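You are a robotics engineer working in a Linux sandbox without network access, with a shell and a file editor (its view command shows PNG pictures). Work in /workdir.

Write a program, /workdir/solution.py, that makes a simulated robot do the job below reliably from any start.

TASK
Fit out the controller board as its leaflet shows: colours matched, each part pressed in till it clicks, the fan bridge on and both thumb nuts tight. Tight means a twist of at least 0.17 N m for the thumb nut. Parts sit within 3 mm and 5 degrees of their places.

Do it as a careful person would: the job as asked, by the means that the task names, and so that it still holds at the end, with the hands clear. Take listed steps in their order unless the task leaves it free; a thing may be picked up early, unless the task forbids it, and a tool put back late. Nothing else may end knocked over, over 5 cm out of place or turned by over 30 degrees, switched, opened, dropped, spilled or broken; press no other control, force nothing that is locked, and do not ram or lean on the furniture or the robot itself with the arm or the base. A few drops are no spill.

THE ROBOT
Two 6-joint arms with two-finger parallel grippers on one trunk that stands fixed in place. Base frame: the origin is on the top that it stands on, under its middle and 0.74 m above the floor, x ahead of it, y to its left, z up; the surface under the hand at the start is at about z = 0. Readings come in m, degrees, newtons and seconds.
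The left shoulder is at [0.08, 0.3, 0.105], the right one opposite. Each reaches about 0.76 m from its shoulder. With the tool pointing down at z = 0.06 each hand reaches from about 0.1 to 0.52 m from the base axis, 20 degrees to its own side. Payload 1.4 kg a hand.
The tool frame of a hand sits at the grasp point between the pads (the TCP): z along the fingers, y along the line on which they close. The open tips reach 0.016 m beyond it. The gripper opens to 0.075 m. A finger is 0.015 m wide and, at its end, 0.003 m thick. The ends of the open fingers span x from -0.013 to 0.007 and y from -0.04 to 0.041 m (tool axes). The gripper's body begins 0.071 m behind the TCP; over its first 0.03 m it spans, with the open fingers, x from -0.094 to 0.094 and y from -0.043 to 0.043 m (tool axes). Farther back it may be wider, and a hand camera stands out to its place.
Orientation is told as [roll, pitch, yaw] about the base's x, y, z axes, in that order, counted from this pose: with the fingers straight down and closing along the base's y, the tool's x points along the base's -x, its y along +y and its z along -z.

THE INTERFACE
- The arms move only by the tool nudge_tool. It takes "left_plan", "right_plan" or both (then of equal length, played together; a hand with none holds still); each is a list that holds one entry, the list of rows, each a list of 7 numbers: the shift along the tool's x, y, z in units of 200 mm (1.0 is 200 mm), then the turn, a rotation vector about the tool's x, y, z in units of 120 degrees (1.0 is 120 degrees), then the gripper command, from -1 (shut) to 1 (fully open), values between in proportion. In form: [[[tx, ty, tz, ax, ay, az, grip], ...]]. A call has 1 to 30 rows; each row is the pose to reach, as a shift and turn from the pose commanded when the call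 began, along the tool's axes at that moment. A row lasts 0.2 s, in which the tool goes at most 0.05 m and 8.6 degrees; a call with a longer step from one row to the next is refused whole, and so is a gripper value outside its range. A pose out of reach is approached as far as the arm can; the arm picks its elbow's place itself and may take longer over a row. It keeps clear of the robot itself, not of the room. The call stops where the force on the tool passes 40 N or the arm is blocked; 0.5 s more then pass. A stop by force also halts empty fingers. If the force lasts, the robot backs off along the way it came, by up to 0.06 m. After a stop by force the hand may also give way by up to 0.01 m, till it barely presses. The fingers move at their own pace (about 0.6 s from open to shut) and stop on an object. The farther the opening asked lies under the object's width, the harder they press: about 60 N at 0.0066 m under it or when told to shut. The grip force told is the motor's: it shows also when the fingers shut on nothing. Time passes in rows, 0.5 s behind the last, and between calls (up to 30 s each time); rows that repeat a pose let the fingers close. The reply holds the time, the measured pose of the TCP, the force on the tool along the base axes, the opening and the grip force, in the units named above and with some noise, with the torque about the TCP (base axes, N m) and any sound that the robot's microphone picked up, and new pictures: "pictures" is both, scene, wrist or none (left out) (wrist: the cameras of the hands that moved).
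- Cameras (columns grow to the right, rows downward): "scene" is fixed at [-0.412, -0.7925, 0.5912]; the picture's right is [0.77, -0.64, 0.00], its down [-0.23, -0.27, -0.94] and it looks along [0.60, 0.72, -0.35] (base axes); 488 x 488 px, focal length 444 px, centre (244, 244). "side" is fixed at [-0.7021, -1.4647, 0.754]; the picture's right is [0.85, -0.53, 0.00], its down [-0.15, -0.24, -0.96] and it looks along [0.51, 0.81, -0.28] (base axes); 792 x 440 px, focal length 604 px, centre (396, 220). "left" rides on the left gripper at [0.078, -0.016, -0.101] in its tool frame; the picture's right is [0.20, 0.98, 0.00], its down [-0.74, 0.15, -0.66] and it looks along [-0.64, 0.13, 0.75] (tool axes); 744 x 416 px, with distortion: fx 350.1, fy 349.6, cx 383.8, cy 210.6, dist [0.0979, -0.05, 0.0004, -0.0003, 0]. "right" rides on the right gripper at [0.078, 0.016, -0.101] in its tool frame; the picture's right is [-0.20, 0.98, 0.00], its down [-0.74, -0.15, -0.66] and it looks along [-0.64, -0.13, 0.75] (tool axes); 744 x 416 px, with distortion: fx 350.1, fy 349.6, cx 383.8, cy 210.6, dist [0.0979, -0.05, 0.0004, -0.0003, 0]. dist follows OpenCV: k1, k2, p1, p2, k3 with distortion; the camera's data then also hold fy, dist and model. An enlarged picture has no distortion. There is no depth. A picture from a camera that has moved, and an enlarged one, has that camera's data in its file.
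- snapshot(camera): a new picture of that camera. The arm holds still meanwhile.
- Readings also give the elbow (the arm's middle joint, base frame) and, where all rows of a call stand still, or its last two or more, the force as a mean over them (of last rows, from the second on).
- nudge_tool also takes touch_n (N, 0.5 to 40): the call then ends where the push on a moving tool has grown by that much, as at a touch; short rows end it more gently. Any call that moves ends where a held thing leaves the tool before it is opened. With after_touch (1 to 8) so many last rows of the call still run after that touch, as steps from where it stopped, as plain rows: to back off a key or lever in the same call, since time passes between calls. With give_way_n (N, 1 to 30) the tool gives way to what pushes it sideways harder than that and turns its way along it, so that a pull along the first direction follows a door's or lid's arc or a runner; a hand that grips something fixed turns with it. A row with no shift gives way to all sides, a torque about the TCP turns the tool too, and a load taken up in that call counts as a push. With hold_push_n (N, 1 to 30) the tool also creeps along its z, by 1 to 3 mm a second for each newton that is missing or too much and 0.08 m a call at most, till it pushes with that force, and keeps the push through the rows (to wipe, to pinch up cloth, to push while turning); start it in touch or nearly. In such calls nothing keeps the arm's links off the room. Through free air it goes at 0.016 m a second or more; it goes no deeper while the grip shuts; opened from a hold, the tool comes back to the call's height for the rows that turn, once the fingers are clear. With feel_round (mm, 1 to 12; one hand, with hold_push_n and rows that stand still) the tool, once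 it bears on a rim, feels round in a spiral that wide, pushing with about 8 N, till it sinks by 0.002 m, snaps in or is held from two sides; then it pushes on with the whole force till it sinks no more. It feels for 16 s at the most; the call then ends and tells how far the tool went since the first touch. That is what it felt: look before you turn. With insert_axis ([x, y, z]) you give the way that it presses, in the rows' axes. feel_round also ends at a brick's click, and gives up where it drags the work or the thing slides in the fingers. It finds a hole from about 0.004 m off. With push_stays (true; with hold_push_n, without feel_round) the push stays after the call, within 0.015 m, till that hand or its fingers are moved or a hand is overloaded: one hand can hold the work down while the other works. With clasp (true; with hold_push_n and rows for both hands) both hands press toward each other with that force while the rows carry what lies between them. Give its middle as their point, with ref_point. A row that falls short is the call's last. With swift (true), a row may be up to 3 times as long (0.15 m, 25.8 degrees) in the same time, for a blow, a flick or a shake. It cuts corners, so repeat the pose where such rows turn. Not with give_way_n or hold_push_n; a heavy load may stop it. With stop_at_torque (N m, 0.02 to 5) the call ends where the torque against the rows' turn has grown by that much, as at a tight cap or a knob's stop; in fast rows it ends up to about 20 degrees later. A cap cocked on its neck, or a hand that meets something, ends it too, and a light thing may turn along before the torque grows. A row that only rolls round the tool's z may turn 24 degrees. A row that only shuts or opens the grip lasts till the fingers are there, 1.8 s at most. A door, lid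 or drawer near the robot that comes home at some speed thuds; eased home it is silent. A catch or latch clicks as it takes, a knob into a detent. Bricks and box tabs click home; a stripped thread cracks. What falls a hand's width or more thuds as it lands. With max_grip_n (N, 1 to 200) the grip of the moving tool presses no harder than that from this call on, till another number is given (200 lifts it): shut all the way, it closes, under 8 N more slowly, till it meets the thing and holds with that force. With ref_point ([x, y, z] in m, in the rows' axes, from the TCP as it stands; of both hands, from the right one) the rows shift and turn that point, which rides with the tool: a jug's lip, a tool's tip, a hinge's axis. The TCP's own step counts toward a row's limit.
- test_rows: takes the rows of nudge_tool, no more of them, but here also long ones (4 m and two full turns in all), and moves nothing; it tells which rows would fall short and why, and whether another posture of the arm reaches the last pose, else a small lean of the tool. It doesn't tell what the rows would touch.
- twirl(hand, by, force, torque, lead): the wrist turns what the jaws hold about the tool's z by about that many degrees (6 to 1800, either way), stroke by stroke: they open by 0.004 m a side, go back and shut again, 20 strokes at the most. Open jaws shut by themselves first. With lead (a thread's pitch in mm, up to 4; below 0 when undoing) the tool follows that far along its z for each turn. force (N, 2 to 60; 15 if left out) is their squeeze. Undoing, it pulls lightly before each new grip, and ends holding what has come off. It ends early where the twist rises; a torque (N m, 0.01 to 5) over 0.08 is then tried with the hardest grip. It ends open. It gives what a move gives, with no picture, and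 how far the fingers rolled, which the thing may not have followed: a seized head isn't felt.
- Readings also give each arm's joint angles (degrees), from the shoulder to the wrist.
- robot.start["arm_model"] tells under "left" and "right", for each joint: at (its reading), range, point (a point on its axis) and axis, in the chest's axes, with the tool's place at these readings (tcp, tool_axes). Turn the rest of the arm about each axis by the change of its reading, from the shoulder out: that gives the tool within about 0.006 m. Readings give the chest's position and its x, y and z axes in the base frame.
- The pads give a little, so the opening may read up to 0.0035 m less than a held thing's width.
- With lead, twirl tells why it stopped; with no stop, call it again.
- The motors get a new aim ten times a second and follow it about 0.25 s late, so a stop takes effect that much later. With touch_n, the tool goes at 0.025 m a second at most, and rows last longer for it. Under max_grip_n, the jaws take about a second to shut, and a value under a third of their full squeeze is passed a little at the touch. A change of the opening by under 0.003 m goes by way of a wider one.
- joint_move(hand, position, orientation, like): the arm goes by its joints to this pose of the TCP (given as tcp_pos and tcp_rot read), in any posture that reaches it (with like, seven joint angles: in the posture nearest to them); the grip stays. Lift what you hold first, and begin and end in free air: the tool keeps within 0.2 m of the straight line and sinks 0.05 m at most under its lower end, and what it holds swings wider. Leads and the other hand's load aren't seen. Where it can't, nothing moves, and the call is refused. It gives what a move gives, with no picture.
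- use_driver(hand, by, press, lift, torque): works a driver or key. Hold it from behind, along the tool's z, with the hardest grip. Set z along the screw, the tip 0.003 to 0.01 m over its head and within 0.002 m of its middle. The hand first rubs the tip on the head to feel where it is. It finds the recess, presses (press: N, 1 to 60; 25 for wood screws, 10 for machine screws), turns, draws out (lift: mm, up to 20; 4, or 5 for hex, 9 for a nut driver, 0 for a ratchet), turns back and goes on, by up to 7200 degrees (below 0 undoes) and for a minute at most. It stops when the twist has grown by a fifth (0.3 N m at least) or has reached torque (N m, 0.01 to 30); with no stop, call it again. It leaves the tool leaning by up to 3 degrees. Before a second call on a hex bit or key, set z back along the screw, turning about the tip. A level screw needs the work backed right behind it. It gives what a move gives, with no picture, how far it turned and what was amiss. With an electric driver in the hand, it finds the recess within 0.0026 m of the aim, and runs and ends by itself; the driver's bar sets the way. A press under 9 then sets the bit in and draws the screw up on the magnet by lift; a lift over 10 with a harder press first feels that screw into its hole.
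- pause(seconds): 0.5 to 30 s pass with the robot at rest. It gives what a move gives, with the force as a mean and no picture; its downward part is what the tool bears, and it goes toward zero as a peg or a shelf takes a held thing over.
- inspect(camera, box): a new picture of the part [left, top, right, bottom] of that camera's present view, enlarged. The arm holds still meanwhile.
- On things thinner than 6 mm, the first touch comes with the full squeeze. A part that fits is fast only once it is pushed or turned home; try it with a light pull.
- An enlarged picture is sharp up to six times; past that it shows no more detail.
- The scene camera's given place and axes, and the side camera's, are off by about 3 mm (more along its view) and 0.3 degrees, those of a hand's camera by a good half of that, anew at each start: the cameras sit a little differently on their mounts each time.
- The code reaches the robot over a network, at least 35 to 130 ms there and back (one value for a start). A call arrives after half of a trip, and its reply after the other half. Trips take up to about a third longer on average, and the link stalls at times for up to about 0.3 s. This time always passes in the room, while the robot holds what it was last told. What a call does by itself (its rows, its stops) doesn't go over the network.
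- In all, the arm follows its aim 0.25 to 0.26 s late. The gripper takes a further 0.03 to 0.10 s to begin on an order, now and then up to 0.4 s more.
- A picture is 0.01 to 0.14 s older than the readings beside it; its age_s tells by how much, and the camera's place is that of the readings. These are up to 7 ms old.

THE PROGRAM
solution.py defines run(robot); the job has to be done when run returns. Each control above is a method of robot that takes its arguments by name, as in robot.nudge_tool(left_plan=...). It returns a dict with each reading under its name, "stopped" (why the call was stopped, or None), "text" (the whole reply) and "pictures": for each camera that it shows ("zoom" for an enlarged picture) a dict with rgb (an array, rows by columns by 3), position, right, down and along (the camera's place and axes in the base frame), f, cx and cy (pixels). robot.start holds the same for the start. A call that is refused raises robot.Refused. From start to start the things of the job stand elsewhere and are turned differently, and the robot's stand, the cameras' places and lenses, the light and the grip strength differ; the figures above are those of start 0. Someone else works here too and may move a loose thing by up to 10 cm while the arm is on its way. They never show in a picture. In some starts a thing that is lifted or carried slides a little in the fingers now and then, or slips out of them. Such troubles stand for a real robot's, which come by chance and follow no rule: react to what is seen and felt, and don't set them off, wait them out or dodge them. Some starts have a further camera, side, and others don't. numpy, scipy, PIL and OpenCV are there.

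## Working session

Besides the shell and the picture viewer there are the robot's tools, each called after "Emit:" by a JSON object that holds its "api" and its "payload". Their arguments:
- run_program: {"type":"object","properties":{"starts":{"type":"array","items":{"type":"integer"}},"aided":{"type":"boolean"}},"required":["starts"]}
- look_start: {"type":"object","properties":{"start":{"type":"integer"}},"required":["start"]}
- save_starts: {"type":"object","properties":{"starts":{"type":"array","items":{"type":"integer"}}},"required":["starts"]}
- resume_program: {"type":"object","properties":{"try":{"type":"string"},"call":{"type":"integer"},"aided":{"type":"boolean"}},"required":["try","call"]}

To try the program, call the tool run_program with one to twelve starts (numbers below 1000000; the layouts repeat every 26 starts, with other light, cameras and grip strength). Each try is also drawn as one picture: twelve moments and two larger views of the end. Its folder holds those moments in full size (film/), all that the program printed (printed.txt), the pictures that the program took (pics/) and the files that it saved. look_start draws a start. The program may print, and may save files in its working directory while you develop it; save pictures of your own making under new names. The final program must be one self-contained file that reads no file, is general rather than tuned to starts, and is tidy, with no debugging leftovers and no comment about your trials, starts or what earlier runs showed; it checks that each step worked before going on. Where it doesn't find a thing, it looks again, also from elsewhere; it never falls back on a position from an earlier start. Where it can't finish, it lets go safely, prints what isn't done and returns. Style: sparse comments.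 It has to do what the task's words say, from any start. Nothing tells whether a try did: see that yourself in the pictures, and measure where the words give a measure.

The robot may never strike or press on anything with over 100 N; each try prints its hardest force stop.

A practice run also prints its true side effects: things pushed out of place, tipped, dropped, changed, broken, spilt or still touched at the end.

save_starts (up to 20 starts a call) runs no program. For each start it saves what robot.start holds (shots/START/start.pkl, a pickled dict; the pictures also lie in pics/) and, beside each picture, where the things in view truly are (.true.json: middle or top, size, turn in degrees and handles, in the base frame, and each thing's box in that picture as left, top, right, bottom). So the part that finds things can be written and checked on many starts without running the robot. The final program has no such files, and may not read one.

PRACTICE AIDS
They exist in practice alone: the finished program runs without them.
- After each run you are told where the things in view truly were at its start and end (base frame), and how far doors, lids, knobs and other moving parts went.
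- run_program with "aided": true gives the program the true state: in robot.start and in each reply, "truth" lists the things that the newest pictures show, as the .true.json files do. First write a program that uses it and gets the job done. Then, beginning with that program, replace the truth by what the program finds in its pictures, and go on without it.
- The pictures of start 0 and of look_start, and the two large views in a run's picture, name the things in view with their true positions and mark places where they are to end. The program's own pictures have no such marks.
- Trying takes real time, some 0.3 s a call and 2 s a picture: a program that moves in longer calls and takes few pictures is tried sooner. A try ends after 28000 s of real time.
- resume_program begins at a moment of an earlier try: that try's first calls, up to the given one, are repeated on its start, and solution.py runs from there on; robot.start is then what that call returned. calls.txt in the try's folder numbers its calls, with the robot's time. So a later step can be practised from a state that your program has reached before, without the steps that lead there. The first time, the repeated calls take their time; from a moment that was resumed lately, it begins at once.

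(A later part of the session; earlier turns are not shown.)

```bash
cd /workdir; cat src/f_find.py src/g_calib.py src/h_map.py
```

```text
# ---------------------------------------------------------------- recognising things

WOOD = COLOUR["wood"]
AROUND = len(PALETTE)
CROSS = cv2.getStructuringElement(cv2.MORPH_CROSS, (3, 3))
RESTING = (0.004, 0.004, 0.0007, 0.005, 0.005, 0.15)
LEANING = (0.004, 0.004, 0.003, 0.15, 0.15, 0.15)
Match = namedtuple("Match", "kind pose middle evidence merit")


def level_grid(corner, cell, counts):
    steps = np.stack(np.meshgrid(*map(np.arange, counts), indexing="ij"), -1) * cell
    return corner + np.pad(steps, ((0, 0), (0, 0), (0, 1)))


def suitability(rgb):
    """How well each colour of the palette suits the pixels, beside the best one."""
    odds = (1 + strangeness(tone(rgb)[..., None, :], np.arange(len(PALETTE))) / 8) ** -5
    odds /= STREAK_LENGTHS * SPREADS[:, 0]
    return np.minimum(odds / (odds[..., :COLOUR["steel"]].max(-1, keepdims=True) + 0.01), 1)


def colour_shares(view, points):
    pixels = view.project(points)
    seen = view.sees(pixels)
    shares = np.zeros(seen.shape + (len(PALETTE),), np.float32)
    shares[seen] = suitability(view.sample(pixels)[seen])
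    return shares, seen


def best_views(views, point, radius, count):
    """The views that show most of the disc round the point, the nearer and steeper first."""
    ring = point + radius * np.array([[x, y, 0] for x in (-1, 0, 1) for y in (-1, 0, 1)])
    shown = np.array([view.sees(view.project(ring)).mean() for view in views])
    nearness = np.array([1 / view.pixel_size(point) for view in views])
    return [views[i] for i in np.argsort(-shown ** 3 * nearness)[:count] if shown[i] > 0.4]


class Patch:
    """A level square of the room as several views show it, for trying poses of a kind on."""

    def __init__(self, views, middle, kind, play, cell):
        self.kind, self.cell, self.middle = kind, cell, middle
        self.slide = int(play / cell) + 1
        self.half = int(kind.shape.radius * 1.3 / cell) + 6
        span = self.half + self.slide
        grid = level_grid(middle - np.array([span, span, 0]) * cell, cell, [2 * span + 1] * 2)
        self.eyes = [view.pose[:3, 3] for view in views]
        layers = []
        for view in views:
            shares, seen = colour_shares(view, grid)
            wood, own = shares[..., [WOOD]], shares[..., [kind.colour]]
            inside = 1.4 * shares + 0.3 * own * (1 - shares) - 0.5 * wood - 0.4
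            layers.append(np.dstack([inside, 0.3 * wood - own]) * seen[..., None])
        window = (2 * self.slide + 1,) * 2
        self.windows = np.lib.stride_tricks.sliding_window_view(np.float32(layers), window, axis=(1, 2))

    def paint(self, pose, eye):
        """The colours that the kind would show and a margin round it; wood stands for no matter."""
        shape = self.kind.shape
        world = apply(pose, shape.corners)
        flat = eye + (world - eye) * ((self.middle[2] - eye[2]) / (world[:, 2:] - eye[2]))
        places = np.int32((((flat - self.middle) / self.cell)[:, 1::-1] + self.half) * 16)
        outlines = np.split(places, np.cumsum([len(piece.corners) for piece in shape.pieces])[:-1])
        labels = np.full((2 * self.half + 1,) * 2, AROUND, np.uint8)
        for index in shape.back_to_front(apply(inv(pose), eye)):
            cv2.fillConvexPoly(labels, cv2.convexHull(outlines[index]), int(shape.colours[index]), shift=4)
        covered = np.uint8(labels < AROUND)
        labels[(cv2.dilate(covered, np.ones((7, 7))) == 0) | (cv2.erode(covered, CROSS) < covered)] = WOOD
        return labels

    def match(self, pose):
        """Slides the pose to where the evidence is greatest."""
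        labels = np.array([self.paint(pose, eye) for eye in self.eyes])
        painted = labels[labels > 0]
        evidence = self.windows[(*np.nonzero(labels), painted)]
        sums = evidence.sum(0)
        best = np.unravel_index(sums.argmax(), sums.shape)
        evidence = evidence[(slice(None), *best)]
        merit = sum(part.sum() / (np.count_nonzero(part) + 0.1 * len(part) + 1)
                    for part in (evidence[painted == AROUND], evidence[painted != AROUND]))
        moved = shifted(pose, np.r_[np.subtract(best, self.slide) * self.cell, 0])
        return Match(self.kind, moved, apply(moved, self.kind.shape.centre), sums.max(), merit)

    def matches(self, rests):
        """The matches of these resting poses in all turns, the best first."""
        shape, found = self.kind.shape, []
        step = np.clip(5 * self.cell / shape.radius, 2 * DEG, 15 * DEG)
        for rest in rests:
            for yaw in np.arange(0, 2 * np.pi / (self.kind.symmetry if upright(rest) else 1) - 1e-3, step):
                pose = frame(rot(Z * yaw)) @ rest
                found.append(self.match(shifted(pose, (self.middle - apply(pose, shape.centre)) * [1, 1, 0])))
        return sorted(found, key=lambda match: -match.evidence)


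def balance(shots):
    """The channel gains that give the table's wood its usual colour."""
    grid = level_grid(np.array([0.05, -0.45, 0]), 0.005, (90, 180))
    colours = []
    for shot in shots:
        view = shot.view()
        pixels = view.project(grid)
        colours.append(view.sample(pixels)[view.sees(pixels)] / shot.arm.gains)
    colours = np.vstack(colours)
    wood = np.median(colours, axis=0)
    for _ in range(3):
        distances = np.linalg.norm((tone(colours) - tone(wood))[:, :2], axis=1)
        wood = np.median(colours[distances < np.percentile(distances, 50)], axis=0)
    return WOOD_RGB / wood


def merged_shares(views, corner, cell, counts):
    """The colours on a level plane, averaged over the views."""
    grid = level_grid(corner, cell, counts)
    total, weight = 0, 1e-3
    for view in views:
        shares, seen = colour_shares(view, grid)
        total, weight = total + shares, weight + seen
    return total / weight[..., None], grid


def peaks(response, spacing, least, count):
    cells = np.argwhere((response == ndimage.maximum_filter(response, spacing)) & (response > least))
    return cells[np.argsort(-response[tuple(cells.T)])[:count]]


def fit_board(shot, guess, play, others=()):
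    view = shot.view()
    if play:
        patch = Patch([view], guess[:3, 3], BOARD, play, 0.002)
        guess = max((patch.match(guess @ frame(rot(Z * turn * DEG))) for turn in np.arange(-6, 7, 2)),
                    key=lambda match: match.evidence).pose
    return Fit([view], BOARD.shape, guess, [0.01] * 3 + [0.06] * 3, shot.gripper() + list(others),
               spans=(6, 5, 4, 3, 2, 1.5, 1))


def locate_board(shots):
    """The board's pose as the uncalibrated shots place it, or None."""
    views = [shot.view() for shot in shots]
    shares, grid = merged_shares(views, np.array([0.0, -0.7, PCB_TOP * MM]), 0.005, (130, 280))
    greens = ndimage.gaussian_filter(shares[..., [COLOUR["pcb"], COLOUR["green"]]].sum(2), 9)
    fits = []
    for cell in peaks(greens, 21, 0.15, 3):
        middle = grid[tuple(cell)]
        for view in best_views(views, middle, 0.08, 2):
            patch = Patch([view], middle, BOARD, 0.05, 0.004)
            guess = patch.matches([frame(place=Z * PCB_TOP * MM)])[0].pose
            fits.append(fit_board(shots[views.index(view)], guess, 0.01))
    fits = [fit for fit in fits if fit.quality > 0.3]
    return max(fits, key=lambda fit: fit.count).pose if fits else None


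def spots(shares, grid, kind):
    """Where a small blob of the kind's colour stands out."""
    cell = grid[1, 0, 0] - grid[0, 0, 0]
    share = shares[..., kind.colour]
    size = np.clip(0.3 * kind.shape.radius, 0.005, 0.012) / cell
    response = ndimage.gaussian_filter(share, size) - ndimage.gaussian_filter(share, 3 * size)
    return [grid[tuple(peak)] for peak in peaks(response, int(2.5 * size), 0.1, 60 if kind is NUT else 20)]


def ribbing(views, pose):
    """How strongly a heat sink's top is ribbed across its x."""
    steps = np.arange(-6, 6.1, 0.25)
    top = apply(pose, np.stack([*np.meshgrid(steps, steps, indexing="ij"), np.full((49, 49), 17)], -1) * MM)
    profiles = [tone(view.sample(view.project(top)))[..., 2].mean(1) for view in views]
    return sum(np.std(profile - ndimage.gaussian_filter1d(profile, 5)) for profile in profiles)


def recognise(views, kind, spot, rests, others=()):
    """The kind's best match near the spot, its merit judged by colours and edges; None if nothing suits."""
    radius = kind.shape.radius
    views = best_views(views, spot, radius * 0.7, 3)
    if not views:
        return None
    middle = np.r_[spot[:2], kind.shape.centre[2] * 1.3]
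    cell = max(0.9 * views[0].pixel_size(middle), radius / 36)
    patch = Patch(views, middle, kind, max(0.006, radius * 0.5), cell)

    def refined(pose, doubt=RESTING):
        fit = Fit(views, kind.shape, pose, doubt, others, spans=np.array([3, 2, 1, 0.7]) * max(cell / MM, 1) ** 0.5)
        match = patch.match(fit.pose)
        merit = (match.merit + fit.quality) / 2 * (1 if upright(pose) else 0.85) * (0.8 if kind is NUT else 1)
        return match._replace(pose=fit.pose, middle=apply(fit.pose, kind.shape.centre), merit=merit)

    rivals = [patch.matches([rest])[0] for rest in rests]
    most = max(match.evidence for match in rivals)
    rivals = [refined(match.pose) for match in rivals if match.merit > 0.25 and match.evidence > 0.7 * most]
    if not rivals:
        return None
    best = max(rivals, key=lambda match: match.merit * match.evidence)
    turned = [best.pose @ frame(rot(Z * k * np.pi / 2)) for k in range(4 // min(kind.symmetry, 4))]
    if upright(best.pose):
        pose = max(turned, key=lambda pose: ribbing(views, pose) if kind in HEAT_SINKS else patch.match(pose).evidence)
        best = best if pose is turned[0] else refined(pose)
    leaning = refined(best.pose, LEANING)
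    return leaning if leaning.merit > best.merit + 0.06 else best


# ---------------------------------------------------------------- calibration on the board

POSE_UNITS = np.array([MM] * 3 + [DEG] * 3)
SHARED_DOUBT = np.array([100 * MM, 100 * MM, 20 * DEG, 5 * MM, DEG, DEG])
ARM_DOUBT = np.r_[np.array([3, 1, 1, 3, 1.5, 3]) * DEG, [MM] * 3]


def measure_mount(shot):
    """How far the camera sits from its given place, told by the open fingers in its picture."""
    halves = [piece.placed(frame(place=Y * side * WIDE_OPEN / 2)) for side in FINGERS for piece in FINGERS[side].pieces]
    tool = shot.tool()
    fit = Fit([shot.view()], Shape(halves), tool, [0.003] * 3 + [0.002] * 3, spans=(4, 3, 2, 1, 0.7))
    return -apply(inv(tool), fit.pose[:3, 3]) if fit.quality > 0.2 else np.zeros(3)


class Calibration:
    """Finds the arms' joint offsets and the board's pose from sightings of the board."""

    def __init__(self, arms, board):
        self.arms, self.sightings = arms, {}
        self.first = self.board = frame(rot(Z * yaw_of(board)), [*board[:2, 3], PCB_TOP * MM])
        self.doubt = np.r_[SHARED_DOUBT, ARM_DOUBT, ARM_DOUBT]
        self.values = np.zeros(len(self.doubt))

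    def add(self, shot, fit):
        if fit.quality > 0.52 and fit.count > 150:
            wobble = lever(fit.pose[:3, 3] - shot.tool()[:3, 3]) * ([0.8] * 3 + [0.2] * 3) * POSE_UNITS
            spread = np.linalg.inv(fit.information + np.eye(6)) + wobble @ wobble.T
            self.sightings[shot] = inv(shot.camera()) @ fit.pose, np.linalg.inv(np.linalg.cholesky(spread))

    def count(self, arm):
        return sum(shot.arm is arm for shot in self.sightings)

    def _adopt(self, values):
        shared, *own = np.split(values * self.doubt, [6, 15])
        self.board = stepped(self.first, np.r_[shared[:2], 0, 0, 0, shared[2]])
        for arm, row in zip(self.arms, own):
            arm.stand = frame(rot(np.r_[shared[4:], 0]), Z * shared[3]) @ arm.foot
            arm.offsets, arm.hand = row[:6], frame(place=row[6:])

    def _misfit(self, values):
        self._adopt(values)
        errors = np.array([weights @ step_between(self.board, shot.camera() @ seen)
                           for shot, (seen, weights) in self.sightings.items()])
        return np.r_[(errors / (1 + (errors ** 2).sum(1, keepdims=True) / 40) ** 0.25).ravel(), values]

    def solve(self):
        if self.sightings:
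            self.values = least_squares(self._misfit, self.values, max_nfev=15).x
            self._adopt(self.values)

    def take(self, shots, play):
        for shot in shots:
            view = shot.view()
            if view.sees(view.project(apply(self.board, BOARD.shape.centres))).mean() > 0.3:
                self.add(shot, fit_board(shot, self.board, 0 if shot in self.sightings else play))
        self.solve()


# ---------------------------------------------------------------- what stands on the table

CELL = 0.002
MAP_CORNER = np.array([-0.2, -0.86, 0.0])
MAP = level_grid(MAP_CORNER, CELL, (480, 860))


def map_cells(points):
    cells = np.clip(((points - MAP_CORNER)[..., :2] / CELL + 0.5).astype(int), 0, np.subtract(MAP.shape[:2], 1))
    return cells[..., 0], cells[..., 1]


def widened(heights, cells):
    return cv2.dilate(heights, cv2.getStructuringElement(cv2.MORPH_ELLIPSE, (2 * cells + 1,) * 2))


def clutter_heights(views, known):
    """How high the things that aren't known can be, carved out by the sight lines that end on bare wood."""
    bare = [(suitability(view.image[::2, ::2])[..., WOOD] > 0.6)[:view.size[1] // 2, :view.size[0] // 2]
            | view.covered(known, 2)[:view.size[1] // 2, :view.size[0] // 2] for view in views]
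    heights = np.zeros(MAP.shape[:2], np.float32)
    solid = np.ones(heights.shape, bool)
    for level in np.arange(0.002, 0.1, 0.004):
        points = MAP[solid] + Z * level
        seen, free = np.zeros((2, len(points)))
        for view, mask in zip(views, bare):
            pixels = view.project(points)
            shown = view.sees(pixels)
            columns, rows = (pixels[shown] / 2 + 0.5).astype(int).T
            seen += shown
            free[shown] += mask[rows, columns]
        solid[solid] = (free <= 0.3 * seen) & ((seen > 0) | (level < 0.03))
        heights[solid] = level + 0.002
    return cv2.morphologyEx(heights, cv2.MORPH_OPEN, CROSS)


def body_heights(bodies):
    heights = np.zeros(MAP.shape[:2], np.float32)
    for shape, pose in bodies:
        corners = apply(pose, shape.corners)
        area = tuple(slice(low, high + 1) for low, high in zip(map_cells(corners.min(0)), map_cells(corners.max(0))))
        above = corners.mean(0) + 30 * Z
        rays = unit(MAP[area] - above)
        tops = above[2] + cast([(shape, pose)], above, rays.reshape(-1, 3))[0].reshape(rays.shape[:2]) * rays[..., 2]
        heights[area] = np.maximum(heights[area], tops)
    return heights


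def survey_parts(views, wanted, known, refuted=()):
    """The best matches for the wanted kinds, apart from each other, known bodies and places refuted twice."""
    shares, grid = merged_shares(views, MAP_CORNER + Z * 0.012, CELL, MAP.shape[:2])
    reach = np.hypot(MAP[..., 0] - 0.06, np.abs(MAP[..., 1]) - 0.3)
    shares[(body_heights(known) > 0) | (reach > 0.66) | (MAP[..., 0] < 0.02)] = 0
    places = [(kind, spot) for kind in KINDS if kind in wanted for spot in spots(shares, grid, kind)]
    left, chosen = list(wanted), []
    for least, rests in ((0.58, 1), (0.35, None)):
        matches = [recognise(views, kind, spot, kind.rests[:rests]) for kind, spot in places
                   if kind in left and apart(spot, chosen)]
        for match in sorted(filter(None, matches), key=lambda match: -match.merit):
            doubts = sum(kind is match.kind and not apart(place, [match]) for kind, place in refuted)
            if match.merit > least and match.kind in left and apart(match.middle, chosen) and doubts < 2:
                chosen.append(match)
                left.remove(match.kind)
    return chosen


def apart(spot, matches):
    return all(np.linalg.norm((spot - match.middle)[:2]) > min(0.015, 1.2 * match.kind.shape.radius) for match in matches)
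```

```bash
cd /workdir; cat src/i_plan.py
```

```text
# ---------------------------------------------------------------- planning grasps and ways

HOVER = 0.025
SLACK = 0.010
REGRASP = 3.0
PAD = np.array([[x, 0, z] for z in np.arange(15.25, 0, -1.5) for x in np.arange(5.5, -5 - 0.82 * (15 - z), -1.5)]) * MM
TIPS = np.array([[7, 0, 16], [-5, 0, 16], [-18, 0, 0]]) * MM
HEELS = np.array([[-98, 0, -52], [103, 0, -93]]) * MM
ROOMY = 0.07
Key = namedtuple("Key", "grip axis sign lean skew")
Grasp = namedtuple("Grasp", "key tool width opening cost landing rest")
Move = namedtuple("Move", "cost arm grasp source target final")


def hand_points():
    """Points on the gripper: each with the finger that it follows, and whether it lies near the tips."""
    rows = [np.c_[points, np.full(len(points), side), np.full(len(points), fine)]
            for side in FINGERS for fine, points in ((1, Shape(finger_pieces(side, FINGER_ENDS)).skin(3.5)),
                                                     (0, Shape(finger_pieces(side, FINGER_ROOTS)).skin(11)))]
    rows += [np.pad(shape.skin(15), ((0, 0), (0, 2))) for shape in (PALM, CAMERA_CASE)]
    rows = np.float32(np.vstack(rows))
    rows[:, 2] += (rows[:, 2] > 0.014) * 0.0014
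    return rows[:, :3], rows[:, 3], rows[:, 4] > 0


HAND, HAND_SIDES, HAND_FINE = hand_points()
HAND_SPARSE = np.flatnonzero(~HAND_FINE)[::5]


def hand_at(tools, openings, which=slice(None)):
    spread = np.float32(np.multiply.outer(openings / 2 * np.ones(len(tools)), HAND_SIDES[which]))
    tools = np.float32(tools)
    return HAND[which] @ tools[:, :3, :3].transpose(0, 2, 1) + tools[:, None, :3, 3] + spread[..., None] * tools[:, None, :3, 1]


def lying(kind, turn):
    """The pose of a kind turned like this, with its lowest point on the table and its middle over the origin."""
    return frame(turn, -np.r_[(turn @ kind.shape.centre)[:2], (kind.shape.corners @ turn[2]).min()])


@functools.cache
def grasp_on(kind, grip, axis, sign, lean, tilts=(0, 0), lift=0):
    """The best grasp at this lean in the part's frame, for a part tilted so when taken and when set down."""
    width, depth, low, high, x = kind.grips[grip]
    closing, across = sign * np.eye(3)[axis], np.eye(3)[1 - axis]
    along = rot(closing * lean * DEG) @ -Z
    turn = np.c_[cross(closing, along), closing, along]
    bottom = low if not any(tilts) else 0 if kind in (*HEAT_SINKS, NUT) else FOOT * MM
    middle, half = np.array([x, 0, (bottom + high) / 2]), np.array([width, depth, high - bottom]) / 2
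    steps = np.array(list(itertools.product(np.arange(-15, 15.1, 1), np.arange(-15, 15.1, 0.5)))) * MM
    origins = middle - turn @ PAD.mean(0) + steps @ [across, Z]
    floors = [lying(kind, rot(closing * tilt * DEG)) for tilt in tilts]
    for floor, (points, least) in itertools.product(floors, ((TIPS, 1.3 * MM if any(tilts) else low + lift * MM), (HEELS, 4 * MM))):
        origins = origins[apply(floor, origins[:, None] + points @ turn.T)[..., 2].min(1) > least - 1e-6]
    pads = origins[:, None] + PAD @ turn.T - middle
    touching = (np.abs(pads) <= half).all(2)
    area = touching.sum(1) * 1.5 ** 2
    aside = np.abs((touching * (pads @ across)).sum(1)) / np.maximum(touching.sum(1), 1)
    costs = np.abs(area - 130) / 130 + np.maximum(60 - area, 0) / 15 + aside / (4 * MM) + 0.04 * lift + 99 * (area < 28)
    if costs.min(initial=99) < 99:
        return Grasp(Key(grip, axis, sign, lean, 0), frame(turn, origins[costs.argmin()]), 2 * half[axis], 2 * half[axis] + SLACK,
                     costs.min(), floors[1], lying(kind, rot(closing * 90 * round(tilts[1] / 90) * DEG)))


def flips(pose):
    """How many quarter turns the part is from upright."""
    return 1 - round(pose[2, 2])


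def upright_grasps(kind):
    choices = itertools.product(range(len(kind.grips)), (0, 1), (1, -1), range(-40, 31, 10), [(0, 0)], (0, 2.5))
    return list(filter(None, (grasp_on(kind, *choice) for choice in choices)))


def skewed(grasp, angle):
    """The grasp with one finger lower than the other, which keeps the hand's body away from things."""
    pivot, opening = apply(grasp.tool, PAD.mean(0)), (grasp.opening + 0.015 * abs(np.sin(angle * DEG))) / np.cos(angle * DEG)
    tool = shifted(frame(rot(cross(grasp.tool[:3, 1], Z) * angle * DEG)) @ shifted(grasp.tool, -pivot), pivot)
    lowest = min(apply(tool, TIPS + Y * side * (opening / 2 + 3 * MM))[:, 2].min() for side in (-1, 1))
    topples = grasp.width < 0.015 and pivot[2] > 0.015
    return grasp._replace(key=grasp.key._replace(skew=angle), tool=shifted(tool, -Z * min(lowest - 2 * MM, 2 * MM)), opening=opening,
                          cost=grasp.cost + abs(angle) / 20 * (4 if topples else 1))


def righting_grasps(kind, pose):
    """The grasps that turn a tipped part a quarter turn toward upright, or only move it."""
    found = []
    for axis, sign in itertools.product((0, 1), (1, -1)):
        closing = sign * np.eye(3)[axis]
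        if abs(pose[2, :3] @ closing) < 0.45:
            tilt = -5 * round(np.arctan2(cross(Z, pose[2, :3]) @ closing, pose[2, 2]) / (5 * DEG))
            foot = kind.shape.pieces[0].corners[:, 1 - axis].max()
            spare = min(5 * round(np.arctan2(foot, kind.shape.centre[2]) / (11 * DEG)), 15)
            ends = [(tilt, spare * np.sign(tilt))] if abs(tilt) < 125 else [(side * abs(tilt), side * 100) for side in (-1, 1)]
            found += [grasp_on(kind, 0, axis, sign, lean - start, (start, int(end))) for start, end in ends
                      for lean in range(-45, 41, 5) if -56 < lean - start + end < 46]
            found += [grasp_on(kind, 0, axis, sign, lean - tilt, (tilt, tilt)) for lean in range(-40, 31, 10)]
    return list(filter(None, found))


def body_clearance(arm, joints, openings):
    """How far the hand stays from the arm's own column and upper arm, the mast and the other arm."""
    def from_line(start, end):
        along = (end - start)[:, None]
        offsets = points - start[:, None]
        share = np.clip((offsets * along).sum(2) / (along ** 2).sum(2), 0, 1)
        return np.linalg.norm(offsets - share[..., None] * along, axis=2).min(1)

    points = hand_at(arm.pose_at(joints), openings, HAND_SPARSE)
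    base, shoulder, elbow = np.moveaxis(apply(arm.stand, links(joints)[0][:, :3]), 1, 0)
    return np.min([from_line(base, shoulder), from_line(shoulder, elbow), from_line(0 * base + MAST, 0 * base + MAST + Z) - 0.015,
                   from_line(base * [1, -1, 1], base * [1, -1, 1] + Z) - 0.06], 0)


class Ground:
    """The heights of everything on the table, widened by several margins."""

    def __init__(self, clutter, bodies):
        known = body_heights(bodies)
        sure, most = np.maximum(known, np.minimum(clutter, 0.015 + clutter / 2)), np.maximum(known, clutter)
        self.sure = np.array([sure, widened(sure, 1), widened(sure, 3)])
        self.most = np.array([widened(most, 3), widened(most, 6)])

    def costs(self, arm, tools, openings, hover=HOVER):
        """What speaks against each tool pose, come to from above; infinite where it is out of reach."""
        shape, tools = tools.shape[:-2], tools.reshape(-1, 4, 4)
        openings, costs = np.broadcast_to(openings, shape).ravel(), np.full(len(tools), np.inf)
        steep = np.flatnonzero(tools[:, 2, 2] < -0.5)
        joints = arm.joints_for(np.array([tools[steep], shifted(tools[steep], Z * hover)]))
        margins = np.minimum(joints - JOINT_RANGE[0], JOINT_RANGE[1] - joints).min(0)
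        margins[:, 2] = np.minimum(margins[:, 2], (joints[..., 2].min(0) - 16 * DEG) / 2)
        margins = margins.min(1)
        usable = np.flatnonzero(margins > 3 * DEG)
        for batch in np.array_split(usable, len(usable) // 500 + 1) if len(usable) else ():
            points = hand_at(tools[steep[batch]], openings[steep[batch]])
            cells, heights, coarse = map_cells(points), points[..., 2], np.int8(~HAND_FINE)
            hit, graze, near = (np.maximum(depth, 0).max(1) / MM for depth in (
                self.sure[(coarse, *cells)] - heights, self.sure[(coarse + 1, *cells)] - heights + 0.5 * MM,
                self.most[(coarse, *cells)] - heights + 5 * MM * coarse))
            crowding = np.maximum(ROOMY - body_clearance(arm, joints[0, batch], openings[steep[batch]]), 0) / 0.014
            costs[steep[batch]] = (
                np.minimum(hit, 2) * 4 + np.minimum(hit, 30) * 0.5 + np.minimum(graze, 6) * 0.5 + np.minimum(near, 25) * 0.05
                + crowding ** 2 + np.maximum(1 - margins[batch] / (12 * DEG), 0) + 2 * (1 + tools[steep[batch], 2, 2])
                + np.where((heights.min(1) < 0.5 * MM) | (crowding > 3.2), np.inf, 0))
        return costs.reshape(shape)

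    def clearings(self, kind, start, end, count):
        """Level frames on free spots of the table along the way, in all turns, with a cost for each spot."""
        spots = level_grid(np.array([0.12, -0.54, 0]), 0.01, (40, 109)).reshape(-1, 3)
        room = ndimage.distance_transform_edt(self.most[0] == 0)[map_cells(spots)] * CELL - 0.4 * kind.shape.radius
        reach = np.hypot(spots[:, 0] - 0.06, np.abs(spots[:, 1]) - 0.3)
        costs = (sum(np.linalg.norm(spots[:, :2] - pose[:2, 3], axis=1) for pose in (start, end)) * 2
                 + 12 * np.maximum(0.06 - room, 0) + 8 * np.maximum(np.abs(reach - 0.32) - 0.1, 0))
        costs[room < min(0.6 * kind.shape.radius + 0.008, 0.02)] = np.inf
        frames, found = [], []
        while len(frames) < count and np.isfinite(costs.min()):
            spot = spots[costs.argmin()]
            frames.append([frame(rot(Z * yaw * DEG), spot) for yaw in range(0, 360, 20)])
            found.append(costs.min())
            costs[np.linalg.norm(spots - spot, axis=1) < 0.055] = np.inf
        return np.reshape(frames, (-1, 18, 4, 4)), np.array(found)[:, None] - min(found, default=0)

    def landing_costs(self, arm, kind, places, tool, opening):
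        """What speaks against setting a part, held with this tool pose in its frame, down at each place."""
        points = kind.shape.skin(12) @ np.swapaxes(places[..., :3, :3], -1, -2) + places[..., None, :3, 3]
        return self.costs(arm, places @ tool, opening) + np.where(self.most[(0, *map_cells(points))].max(-1) > 0, np.inf, 0)

    def plan(self, arms, kind, pose, goal, banned):
        """The first moves of the ways to bring a part to its goal, by way of the table if need be; the cheapest first."""
        def rated(grasps, poses):
            tools, openings = np.array([grasp.tool for grasp in grasps]), np.array([grasp.opening for grasp in grasps])
            return [(arm, grasp, costs) for arm in arms
                    for grasp, costs in zip(grasps, self.costs(arm, poses @ tools[:, None], openings[:, None]))]

        def picks(grasps):
            found = [Move(costs.min() + grasp.cost, arm, grasp, sources[costs.argmin()], None, False)
                     for arm, grasp, costs in rated(grasps, sources)]
            return [move._replace(cost=np.inf) if (move.arm, move.grasp.key) in banned else move for move in found]

        def cheapest(moves, count):
            return sorted((move for move in moves if np.isfinite(move.cost)), key=lambda move: move.cost)[:count]

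        sources, goals, plain = pose @ kind.turns if upright(pose) else pose[None], goal @ kind.turns, upright_grasps(kind)
        puts = []
        for arm, grasp, costs in rated(plain, goals):
            if kind is NUT:
                strokes = np.cumprod([np.roll(costs, k) < 6 for k in range(1, 13)], 0).sum(0)
                costs = costs + (6 / (strokes + 0.5) if grasp.key.lean == 0 else np.inf)
            puts.append(Move(costs.min() + (min(grasp.key.lean, 0) / 30) ** 2, arm, grasp, None, goals[costs.argmin()], True))
        firsts = picks(plain if upright(pose) else righting_grasps(kind, pose) or plain)
        moves = cheapest([put._replace(cost=pick.cost + put.cost, source=pick.source)
                          for pick, put in zip(firsts, puts) if upright(pose)], 12)
        if moves and moves[0].cost < REGRASP + 1:
            return moves
        if upright(pose) and min(move.cost for move in firsts) > 2:
            firsts += picks([skewed(grasp, angle) for grasp in plain[::2] for angle in (-26, -18, -10, 10, 18, 26)])
        lasts = []
        for arm in arms:
            ranked = cheapest([put._replace(cost=put.cost + put.grasp.cost) for put in puts if put.arm is arm], 64)
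            lasts += ranked[:4] + ranked[4::6]
        spots, detours = self.clearings(kind, pose, goal, 24)
        onward = {}
        for left in range(3 if len(spots) else 0):
            for move in cheapest([move for move in firsts if flips(move.grasp.rest) == left], 24):
                rest, places = move.grasp.rest, spots @ move.grasp.landing
                key = tuple(rest[2].round(3))
                if key not in onward:
                    nexts = [Move(2 * REGRASP * left + grasp.cost, arm, grasp, None, None, False)
                             for grasp in righting_grasps(kind, rest) if flips(grasp.rest) < left for arm in arms] if left else lasts
                    onward[key] = functools.reduce(np.minimum, (
                        then.cost + self.costs(then.arm, spots @ rest @ then.grasp.tool, then.grasp.opening) for then in nexts), np.inf)
                costs = self.landing_costs(move.arm, kind, places, move.grasp.tool, move.grasp.opening) + detours + onward[key]
                moves.append(move._replace(cost=move.cost + costs.min() + REGRASP, target=places.reshape(-1, 4, 4)[costs.argmin()]))
        return cheapest(moves, 30)

    def route(self, arm, start, end, opening, load=np.zeros((0, 3))):
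        """Joint angles that lead from start to end, lifted over what is in the way."""
        def along(stations):
            return np.vstack([np.linspace(a, b, int(np.abs(b - a).max() / (5 * DEG)) + 2) for a, b in zip(stations, stations[1:])])

        def turned(joints, limit):
            return np.r_[arm.sign * max(arm.sign * joints[0], -limit * DEG), UNFOLDED, joints[5]]

        def room_on(path):
            room = body_clearance(arm, path, opening)
            return min(room.min() + 0.003, ROOMY, room[0], room[-1])

        ways = [[]] + [[turned(start, limit), turned(end, limit)] for limit in (140, 60, 30)]
        ways += [[np.r_[way[0][0], start[1:]], *way, np.r_[way[1][0], end[1:]]] for way in ways[2:]]
        path = max((along([start, *way, end]) for way in ways), key=room_on)
        lifts = np.arange(0, 0.125, 0.015)
        raised = arm.joints_for(np.array([shifted(arm.pose_at(path), Z * lift) for lift in lifts]))
        raised = np.clip(raised, JOINT_RANGE[0] + [1, 1, 20, 1, 1, 1] * np.array(DEG), JOINT_RANGE[1] - DEG)
        raised[0] = path
        tools = arm.pose_at(raised.reshape(-1, 6))
        points = np.hstack([hand_at(tools, opening, slice(None, None, 2)), load @ tools[:, :3, :3].transpose(0, 2, 1) + tools[:, None, :3, 3]])
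        room = (points[..., 2] - self.most[(1, *map_cells(points))]).min(1).reshape(len(lifts), -1)
        levels = ndimage.maximum_filter1d(np.minimum(room, 0.012).argmax(0), 5)
        rise, sink = raised[1:levels[0] + 1, 0], raised[levels[-1]::-1, -1]
        return [*rise, *rise[-1:], *raised[levels, np.arange(len(path))][1:], *sink]

    def outlooks(self, arm, point, distances):
        """Joint angles from which the camera sees the point clear of the fingers, with their costs."""
        turns = [rot(Z * yaw * DEG) @ DOWN @ rot(Y * lean * DEG) for yaw in range(0, 360, 20) for lean in range(-50, 31, 10)]
        tools = np.array([frame(turn, point - turn @ [0.01, 0, distance]) for turn in turns for distance in distances])
        costs = self.costs(arm, shifted(tools, -0.02 * Z), WIDE_OPEN)
        order = np.argsort(costs)[:np.count_nonzero(costs < 3)]
        return arm.joints_for(tools[order]), costs[order]
```

```bash
cd /workdir; cat src/j_look.py
```

```text
# ---------------------------------------------------------------- keeping track of the bench

PARKED = (-40, -10, 90, 85, 90, 0)
SURVEY = ([(turn, 0, 90, 85, 130, -100) for turn in (-20, 15, 50, 80)]
          + [(turn, 0, 90, 85, 50, 100) for turn in (30, 0, -30, -60)])
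NARROW = 0.004
Seat = namedtuple("Seat", "kind pose depth needs")


def seat_at(kind, x, y, z=0.0, depth=RIM, needs=None):
    return Seat(kind, frame(place=np.array([x, y, z]) * MM), depth * MM, needs)


SEATS = [
    *(seat_at(kind, x, 44) for kind, x in zip(DRIVERS, COLUMNS)),
    *(seat_at(kind, x, 49, 17.9, 3.9, below) for kind, x, below in zip(HEAT_SINKS, COLUMNS, DRIVERS)),
    *(seat_at(TERMINAL, x, -52) for x in COLUMNS),
    seat_at(RELAY, -4, -8), seat_at(PROCESSOR, -66, -8),
    *(seat_at(kind, x, -8) for kind, x in zip(FUSES, FUSE_COLUMNS)),
    seat_at(BRIDGE, 0, 44, STANDOFF, STUD),
    *(seat_at(NUT, x, y, STANDOFF + STUD - 2.3, 2.3, BRIDGE) for x, y in STUD_PLACES),
]


class Failed(Exception):
    """A step did not work out."""


class Part:
    """A loose part, with the grasps that have failed on it where it lies."""

    def __init__(self, match):
        self.kind, self.pose, self.merit = match.kind, match.pose, match.merit
        self.banned = set()

    @property
    def middle(self):
        return apply(self.pose, self.kind.shape.centre)


class Bench:
    """Knows where the board, the parts and everything else stand, and moves the arms among them."""

    def __init__(self, robot):
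        self.arms = [Arm(robot, side) for side in ("left", "right")]
        self.parts, self.fitted, self.refuted, self.assembly = [], [], [], BOARD.shape
        self.clutter = np.zeros(MAP.shape[:2], np.float32)
        self.calibration = self.working = None

    @property
    def board(self):
        return self.calibration.board

    def bodies(self, without=None):
        return ([(self.assembly, self.board)] + [(ARM_FOOT, arm.foot) for arm in self.arms]
                + [(part.kind.shape, part.pose) for part in self.parts if part is not without])

    def ground(self, without=None):
        return Ground(self.clutter, self.bodies(without))

    def mark_fitted(self, part, pose):
        """Counts the part as one with the board, at this pose in the board's frame."""
        self.parts.remove(part)
        self.fitted.append(part.kind)
        self.assembly = Shape(self.assembly.pieces + [piece.placed(pose) for piece in part.kind.shape.pieces], 2.0)

    def call_up(self, arm):
        """Parks the other arm, so that this one can work."""
        if self.working is not arm:
            self.park()
        self.working = arm

    def travel(self, arm, joints, hold=None, settle=True):
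        """Moves over everything to these joint angles."""
        self.call_up(arm)
        load = apply(hold.pose, hold.part.kind.shape.skin(6)) if hold else np.zeros((0, 3))
        route = self.ground(hold and hold.part).route(arm, arm.joints, joints, max(arm.gap, arm.opening), load)
        try:
            arm.play(route + (arm.settling(joints) if settle else [joints]), pace=0.04 if hold else 0.048)
        except Halted:
            if not hold or hold.kept():
                passed = route[:np.abs(np.array(route) - arm.joints).max(1).argmin()]
                with contextlib.suppress(Halted):
                    arm.play(passed[:-5:-1])
            raise

    def park(self):
        if self.working:
            self.travel(self.working, self.working.posture(PARKED), settle=False)
            self.working = None

    def sweep(self):
        """Pictures of the whole table from high above."""
        self.park()
        shots = []
        for arm in self.arms:
            arm.opening = NARROW
            for posture in SURVEY:
                with contextlib.suppress(Halted):
                    arm.play([arm.posture(posture)] * 2, pace=0.048)
                    shots.append(arm.snapshot())
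            arm.play([arm.posture(PARKED)], pace=0.048)
        return shots

    def look_at_board(self, arm, count):
        """Pictures of the board from postures as unlike each other as can be."""
        options, _ = self.ground().outlooks(arm, self.board[:3, 3], (0.13, 0.2, 0.3))
        options = options[arm.pose_at(options)[:, 2, 3] > 0.12]
        chosen, shots = [arm.posture(posture) for posture in SURVEY], []
        for _ in range(count if len(options) else 0):
            unlikeness = np.linalg.norm((options[:, None] - chosen) * [1, 2, 2, 1, 1, 0.5], axis=2).min(1)
            chosen.append(options[unlikeness.argmax()])
        for joints in sorted(chosen[len(SURVEY):], key=lambda joints: joints[5]):
            with contextlib.suppress(Halted):
                self.travel(arm, joints, settle=False)
                shots.append(arm.snapshot())
        return shots

    def take_stock(self, shots):
        """Finds the loose parts and whatever else stands on the table."""
        views = [shot.view() for shot in shots]
        wanted = [seat.kind for seat in SEATS]
        for kind in self.fitted:
            wanted.remove(kind)
        self.parts = []
        self.parts += map(Part, survey_parts(views, wanted, self.bodies(), self.refuted))
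        self.clutter = clutter_heights(views, self.bodies())
        dev("stock", [(p.kind.name, round(float(p.merit), 2), round(float(p.pose[2, 2]), 2)) for p in self.parts if p.merit < .6 or p.pose[2, 2] < .999], len(self.parts))  #dev

    def prepare(self):
        """Finds the board, calibrates the arms on it and takes stock."""
        for arm in self.arms:
            arm.play([np.r_[arm.joints[0], arm.posture(PARKED)[1:5], arm.joints[5]]])
        for _ in range(2):
            shots = self.sweep()
            for arm in self.arms:
                arm.gains = balance([shot for shot in shots if shot.arm is arm])
                arm.mount_error += measure_mount(arm.first_shot)
            board = locate_board(shots)
            if board is not None:
                break
        else:
            raise Failed("the board was not found")
        self.calibration = Calibration(self.arms, board)
        self.calibration.take(shots, 0.04)
        self.clutter = clutter_heights([shot.view() for shot in shots], self.bodies())
        closer = [shot for arm in self.arms for shot in self.look_at_board(arm, 5)]
        self.calibration.take(closer, 0.04)
        self.calibration.take(shots + closer, 0.015)
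        dev_calibration(self)  #dev
        self.take_stock(shots + closer)

    def examine(self, arm, part):
        """Places the part anew by an enlarged picture; tells whether it was there."""
        shape = part.kind.shape
        shot = arm.snapshot() if part.kind is BRIDGE else arm.zoom(part.middle, shape.radius + 0.012)
        others = shot.gripper() + self.bodies(part)
        match = recognise([shot.view()], part.kind, part.middle, part.kind.rests[:1], others)
        if not match or match.merit < 0.8 or not upright(part.pose):
            match = recognise([shot.view()], part.kind, part.middle, part.kind.rests, others)
        dev_examine(shot, part, match, others)  #dev
        if not match or match.merit < 0.5:
            self.refuted.append((part.kind, part.middle))
            return False
        part.pose = min(match.pose @ part.kind.turns, key=lambda pose: np.linalg.norm(step_between(part.pose, pose)[3:]))
        part.merit = match.merit
        return True

    def overlook(self, point, distance, skip=0):
        """Brings a camera over the point, from another side for each one skipped; gives its arm."""
        ground = self.ground()
        options = [(cost + 0.3 * np.abs(joints - arm.joints).max() + 0.5 * (arm is not self.working), arm, joints)
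                   for arm in self.arms for joints, cost in zip(*ground.outlooks(arm, point, [distance]))]
        for _ in range(skip + 1):
            if not options:
                raise Failed("there is no way to look at it")
            _, arm, joints = min(options, key=lambda option: option[0])
            options = [option for option in options if option[1] is not arm or np.abs(option[2] - joints).max() > 50 * DEG]
        arm.opening = NARROW
        self.travel(arm, joints, settle=False)
        return arm

    def search(self, part):
        """Looks round the place where a part was last; gives it up if it isn't there."""
        shots = []
        for skip in range(3):
            with contextlib.suppress(Failed, Halted):
                shots.append(self.overlook(part.middle * [1, 1, 0], 0.19, skip).snapshot())
                for match in survey_parts([shot.view() for shot in shots], [part.kind], self.bodies(part), self.refuted):
                    dev("found again", match.middle / MM, match.merit, match.pose[2, 2])  #dev
                    if match.merit > 0.55 - 0.05 * skip:
                        part.pose, part.merit, part.banned = match.pose, min(match.merit, 0.59), set()
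                        return
        self.parts.remove(part)
```

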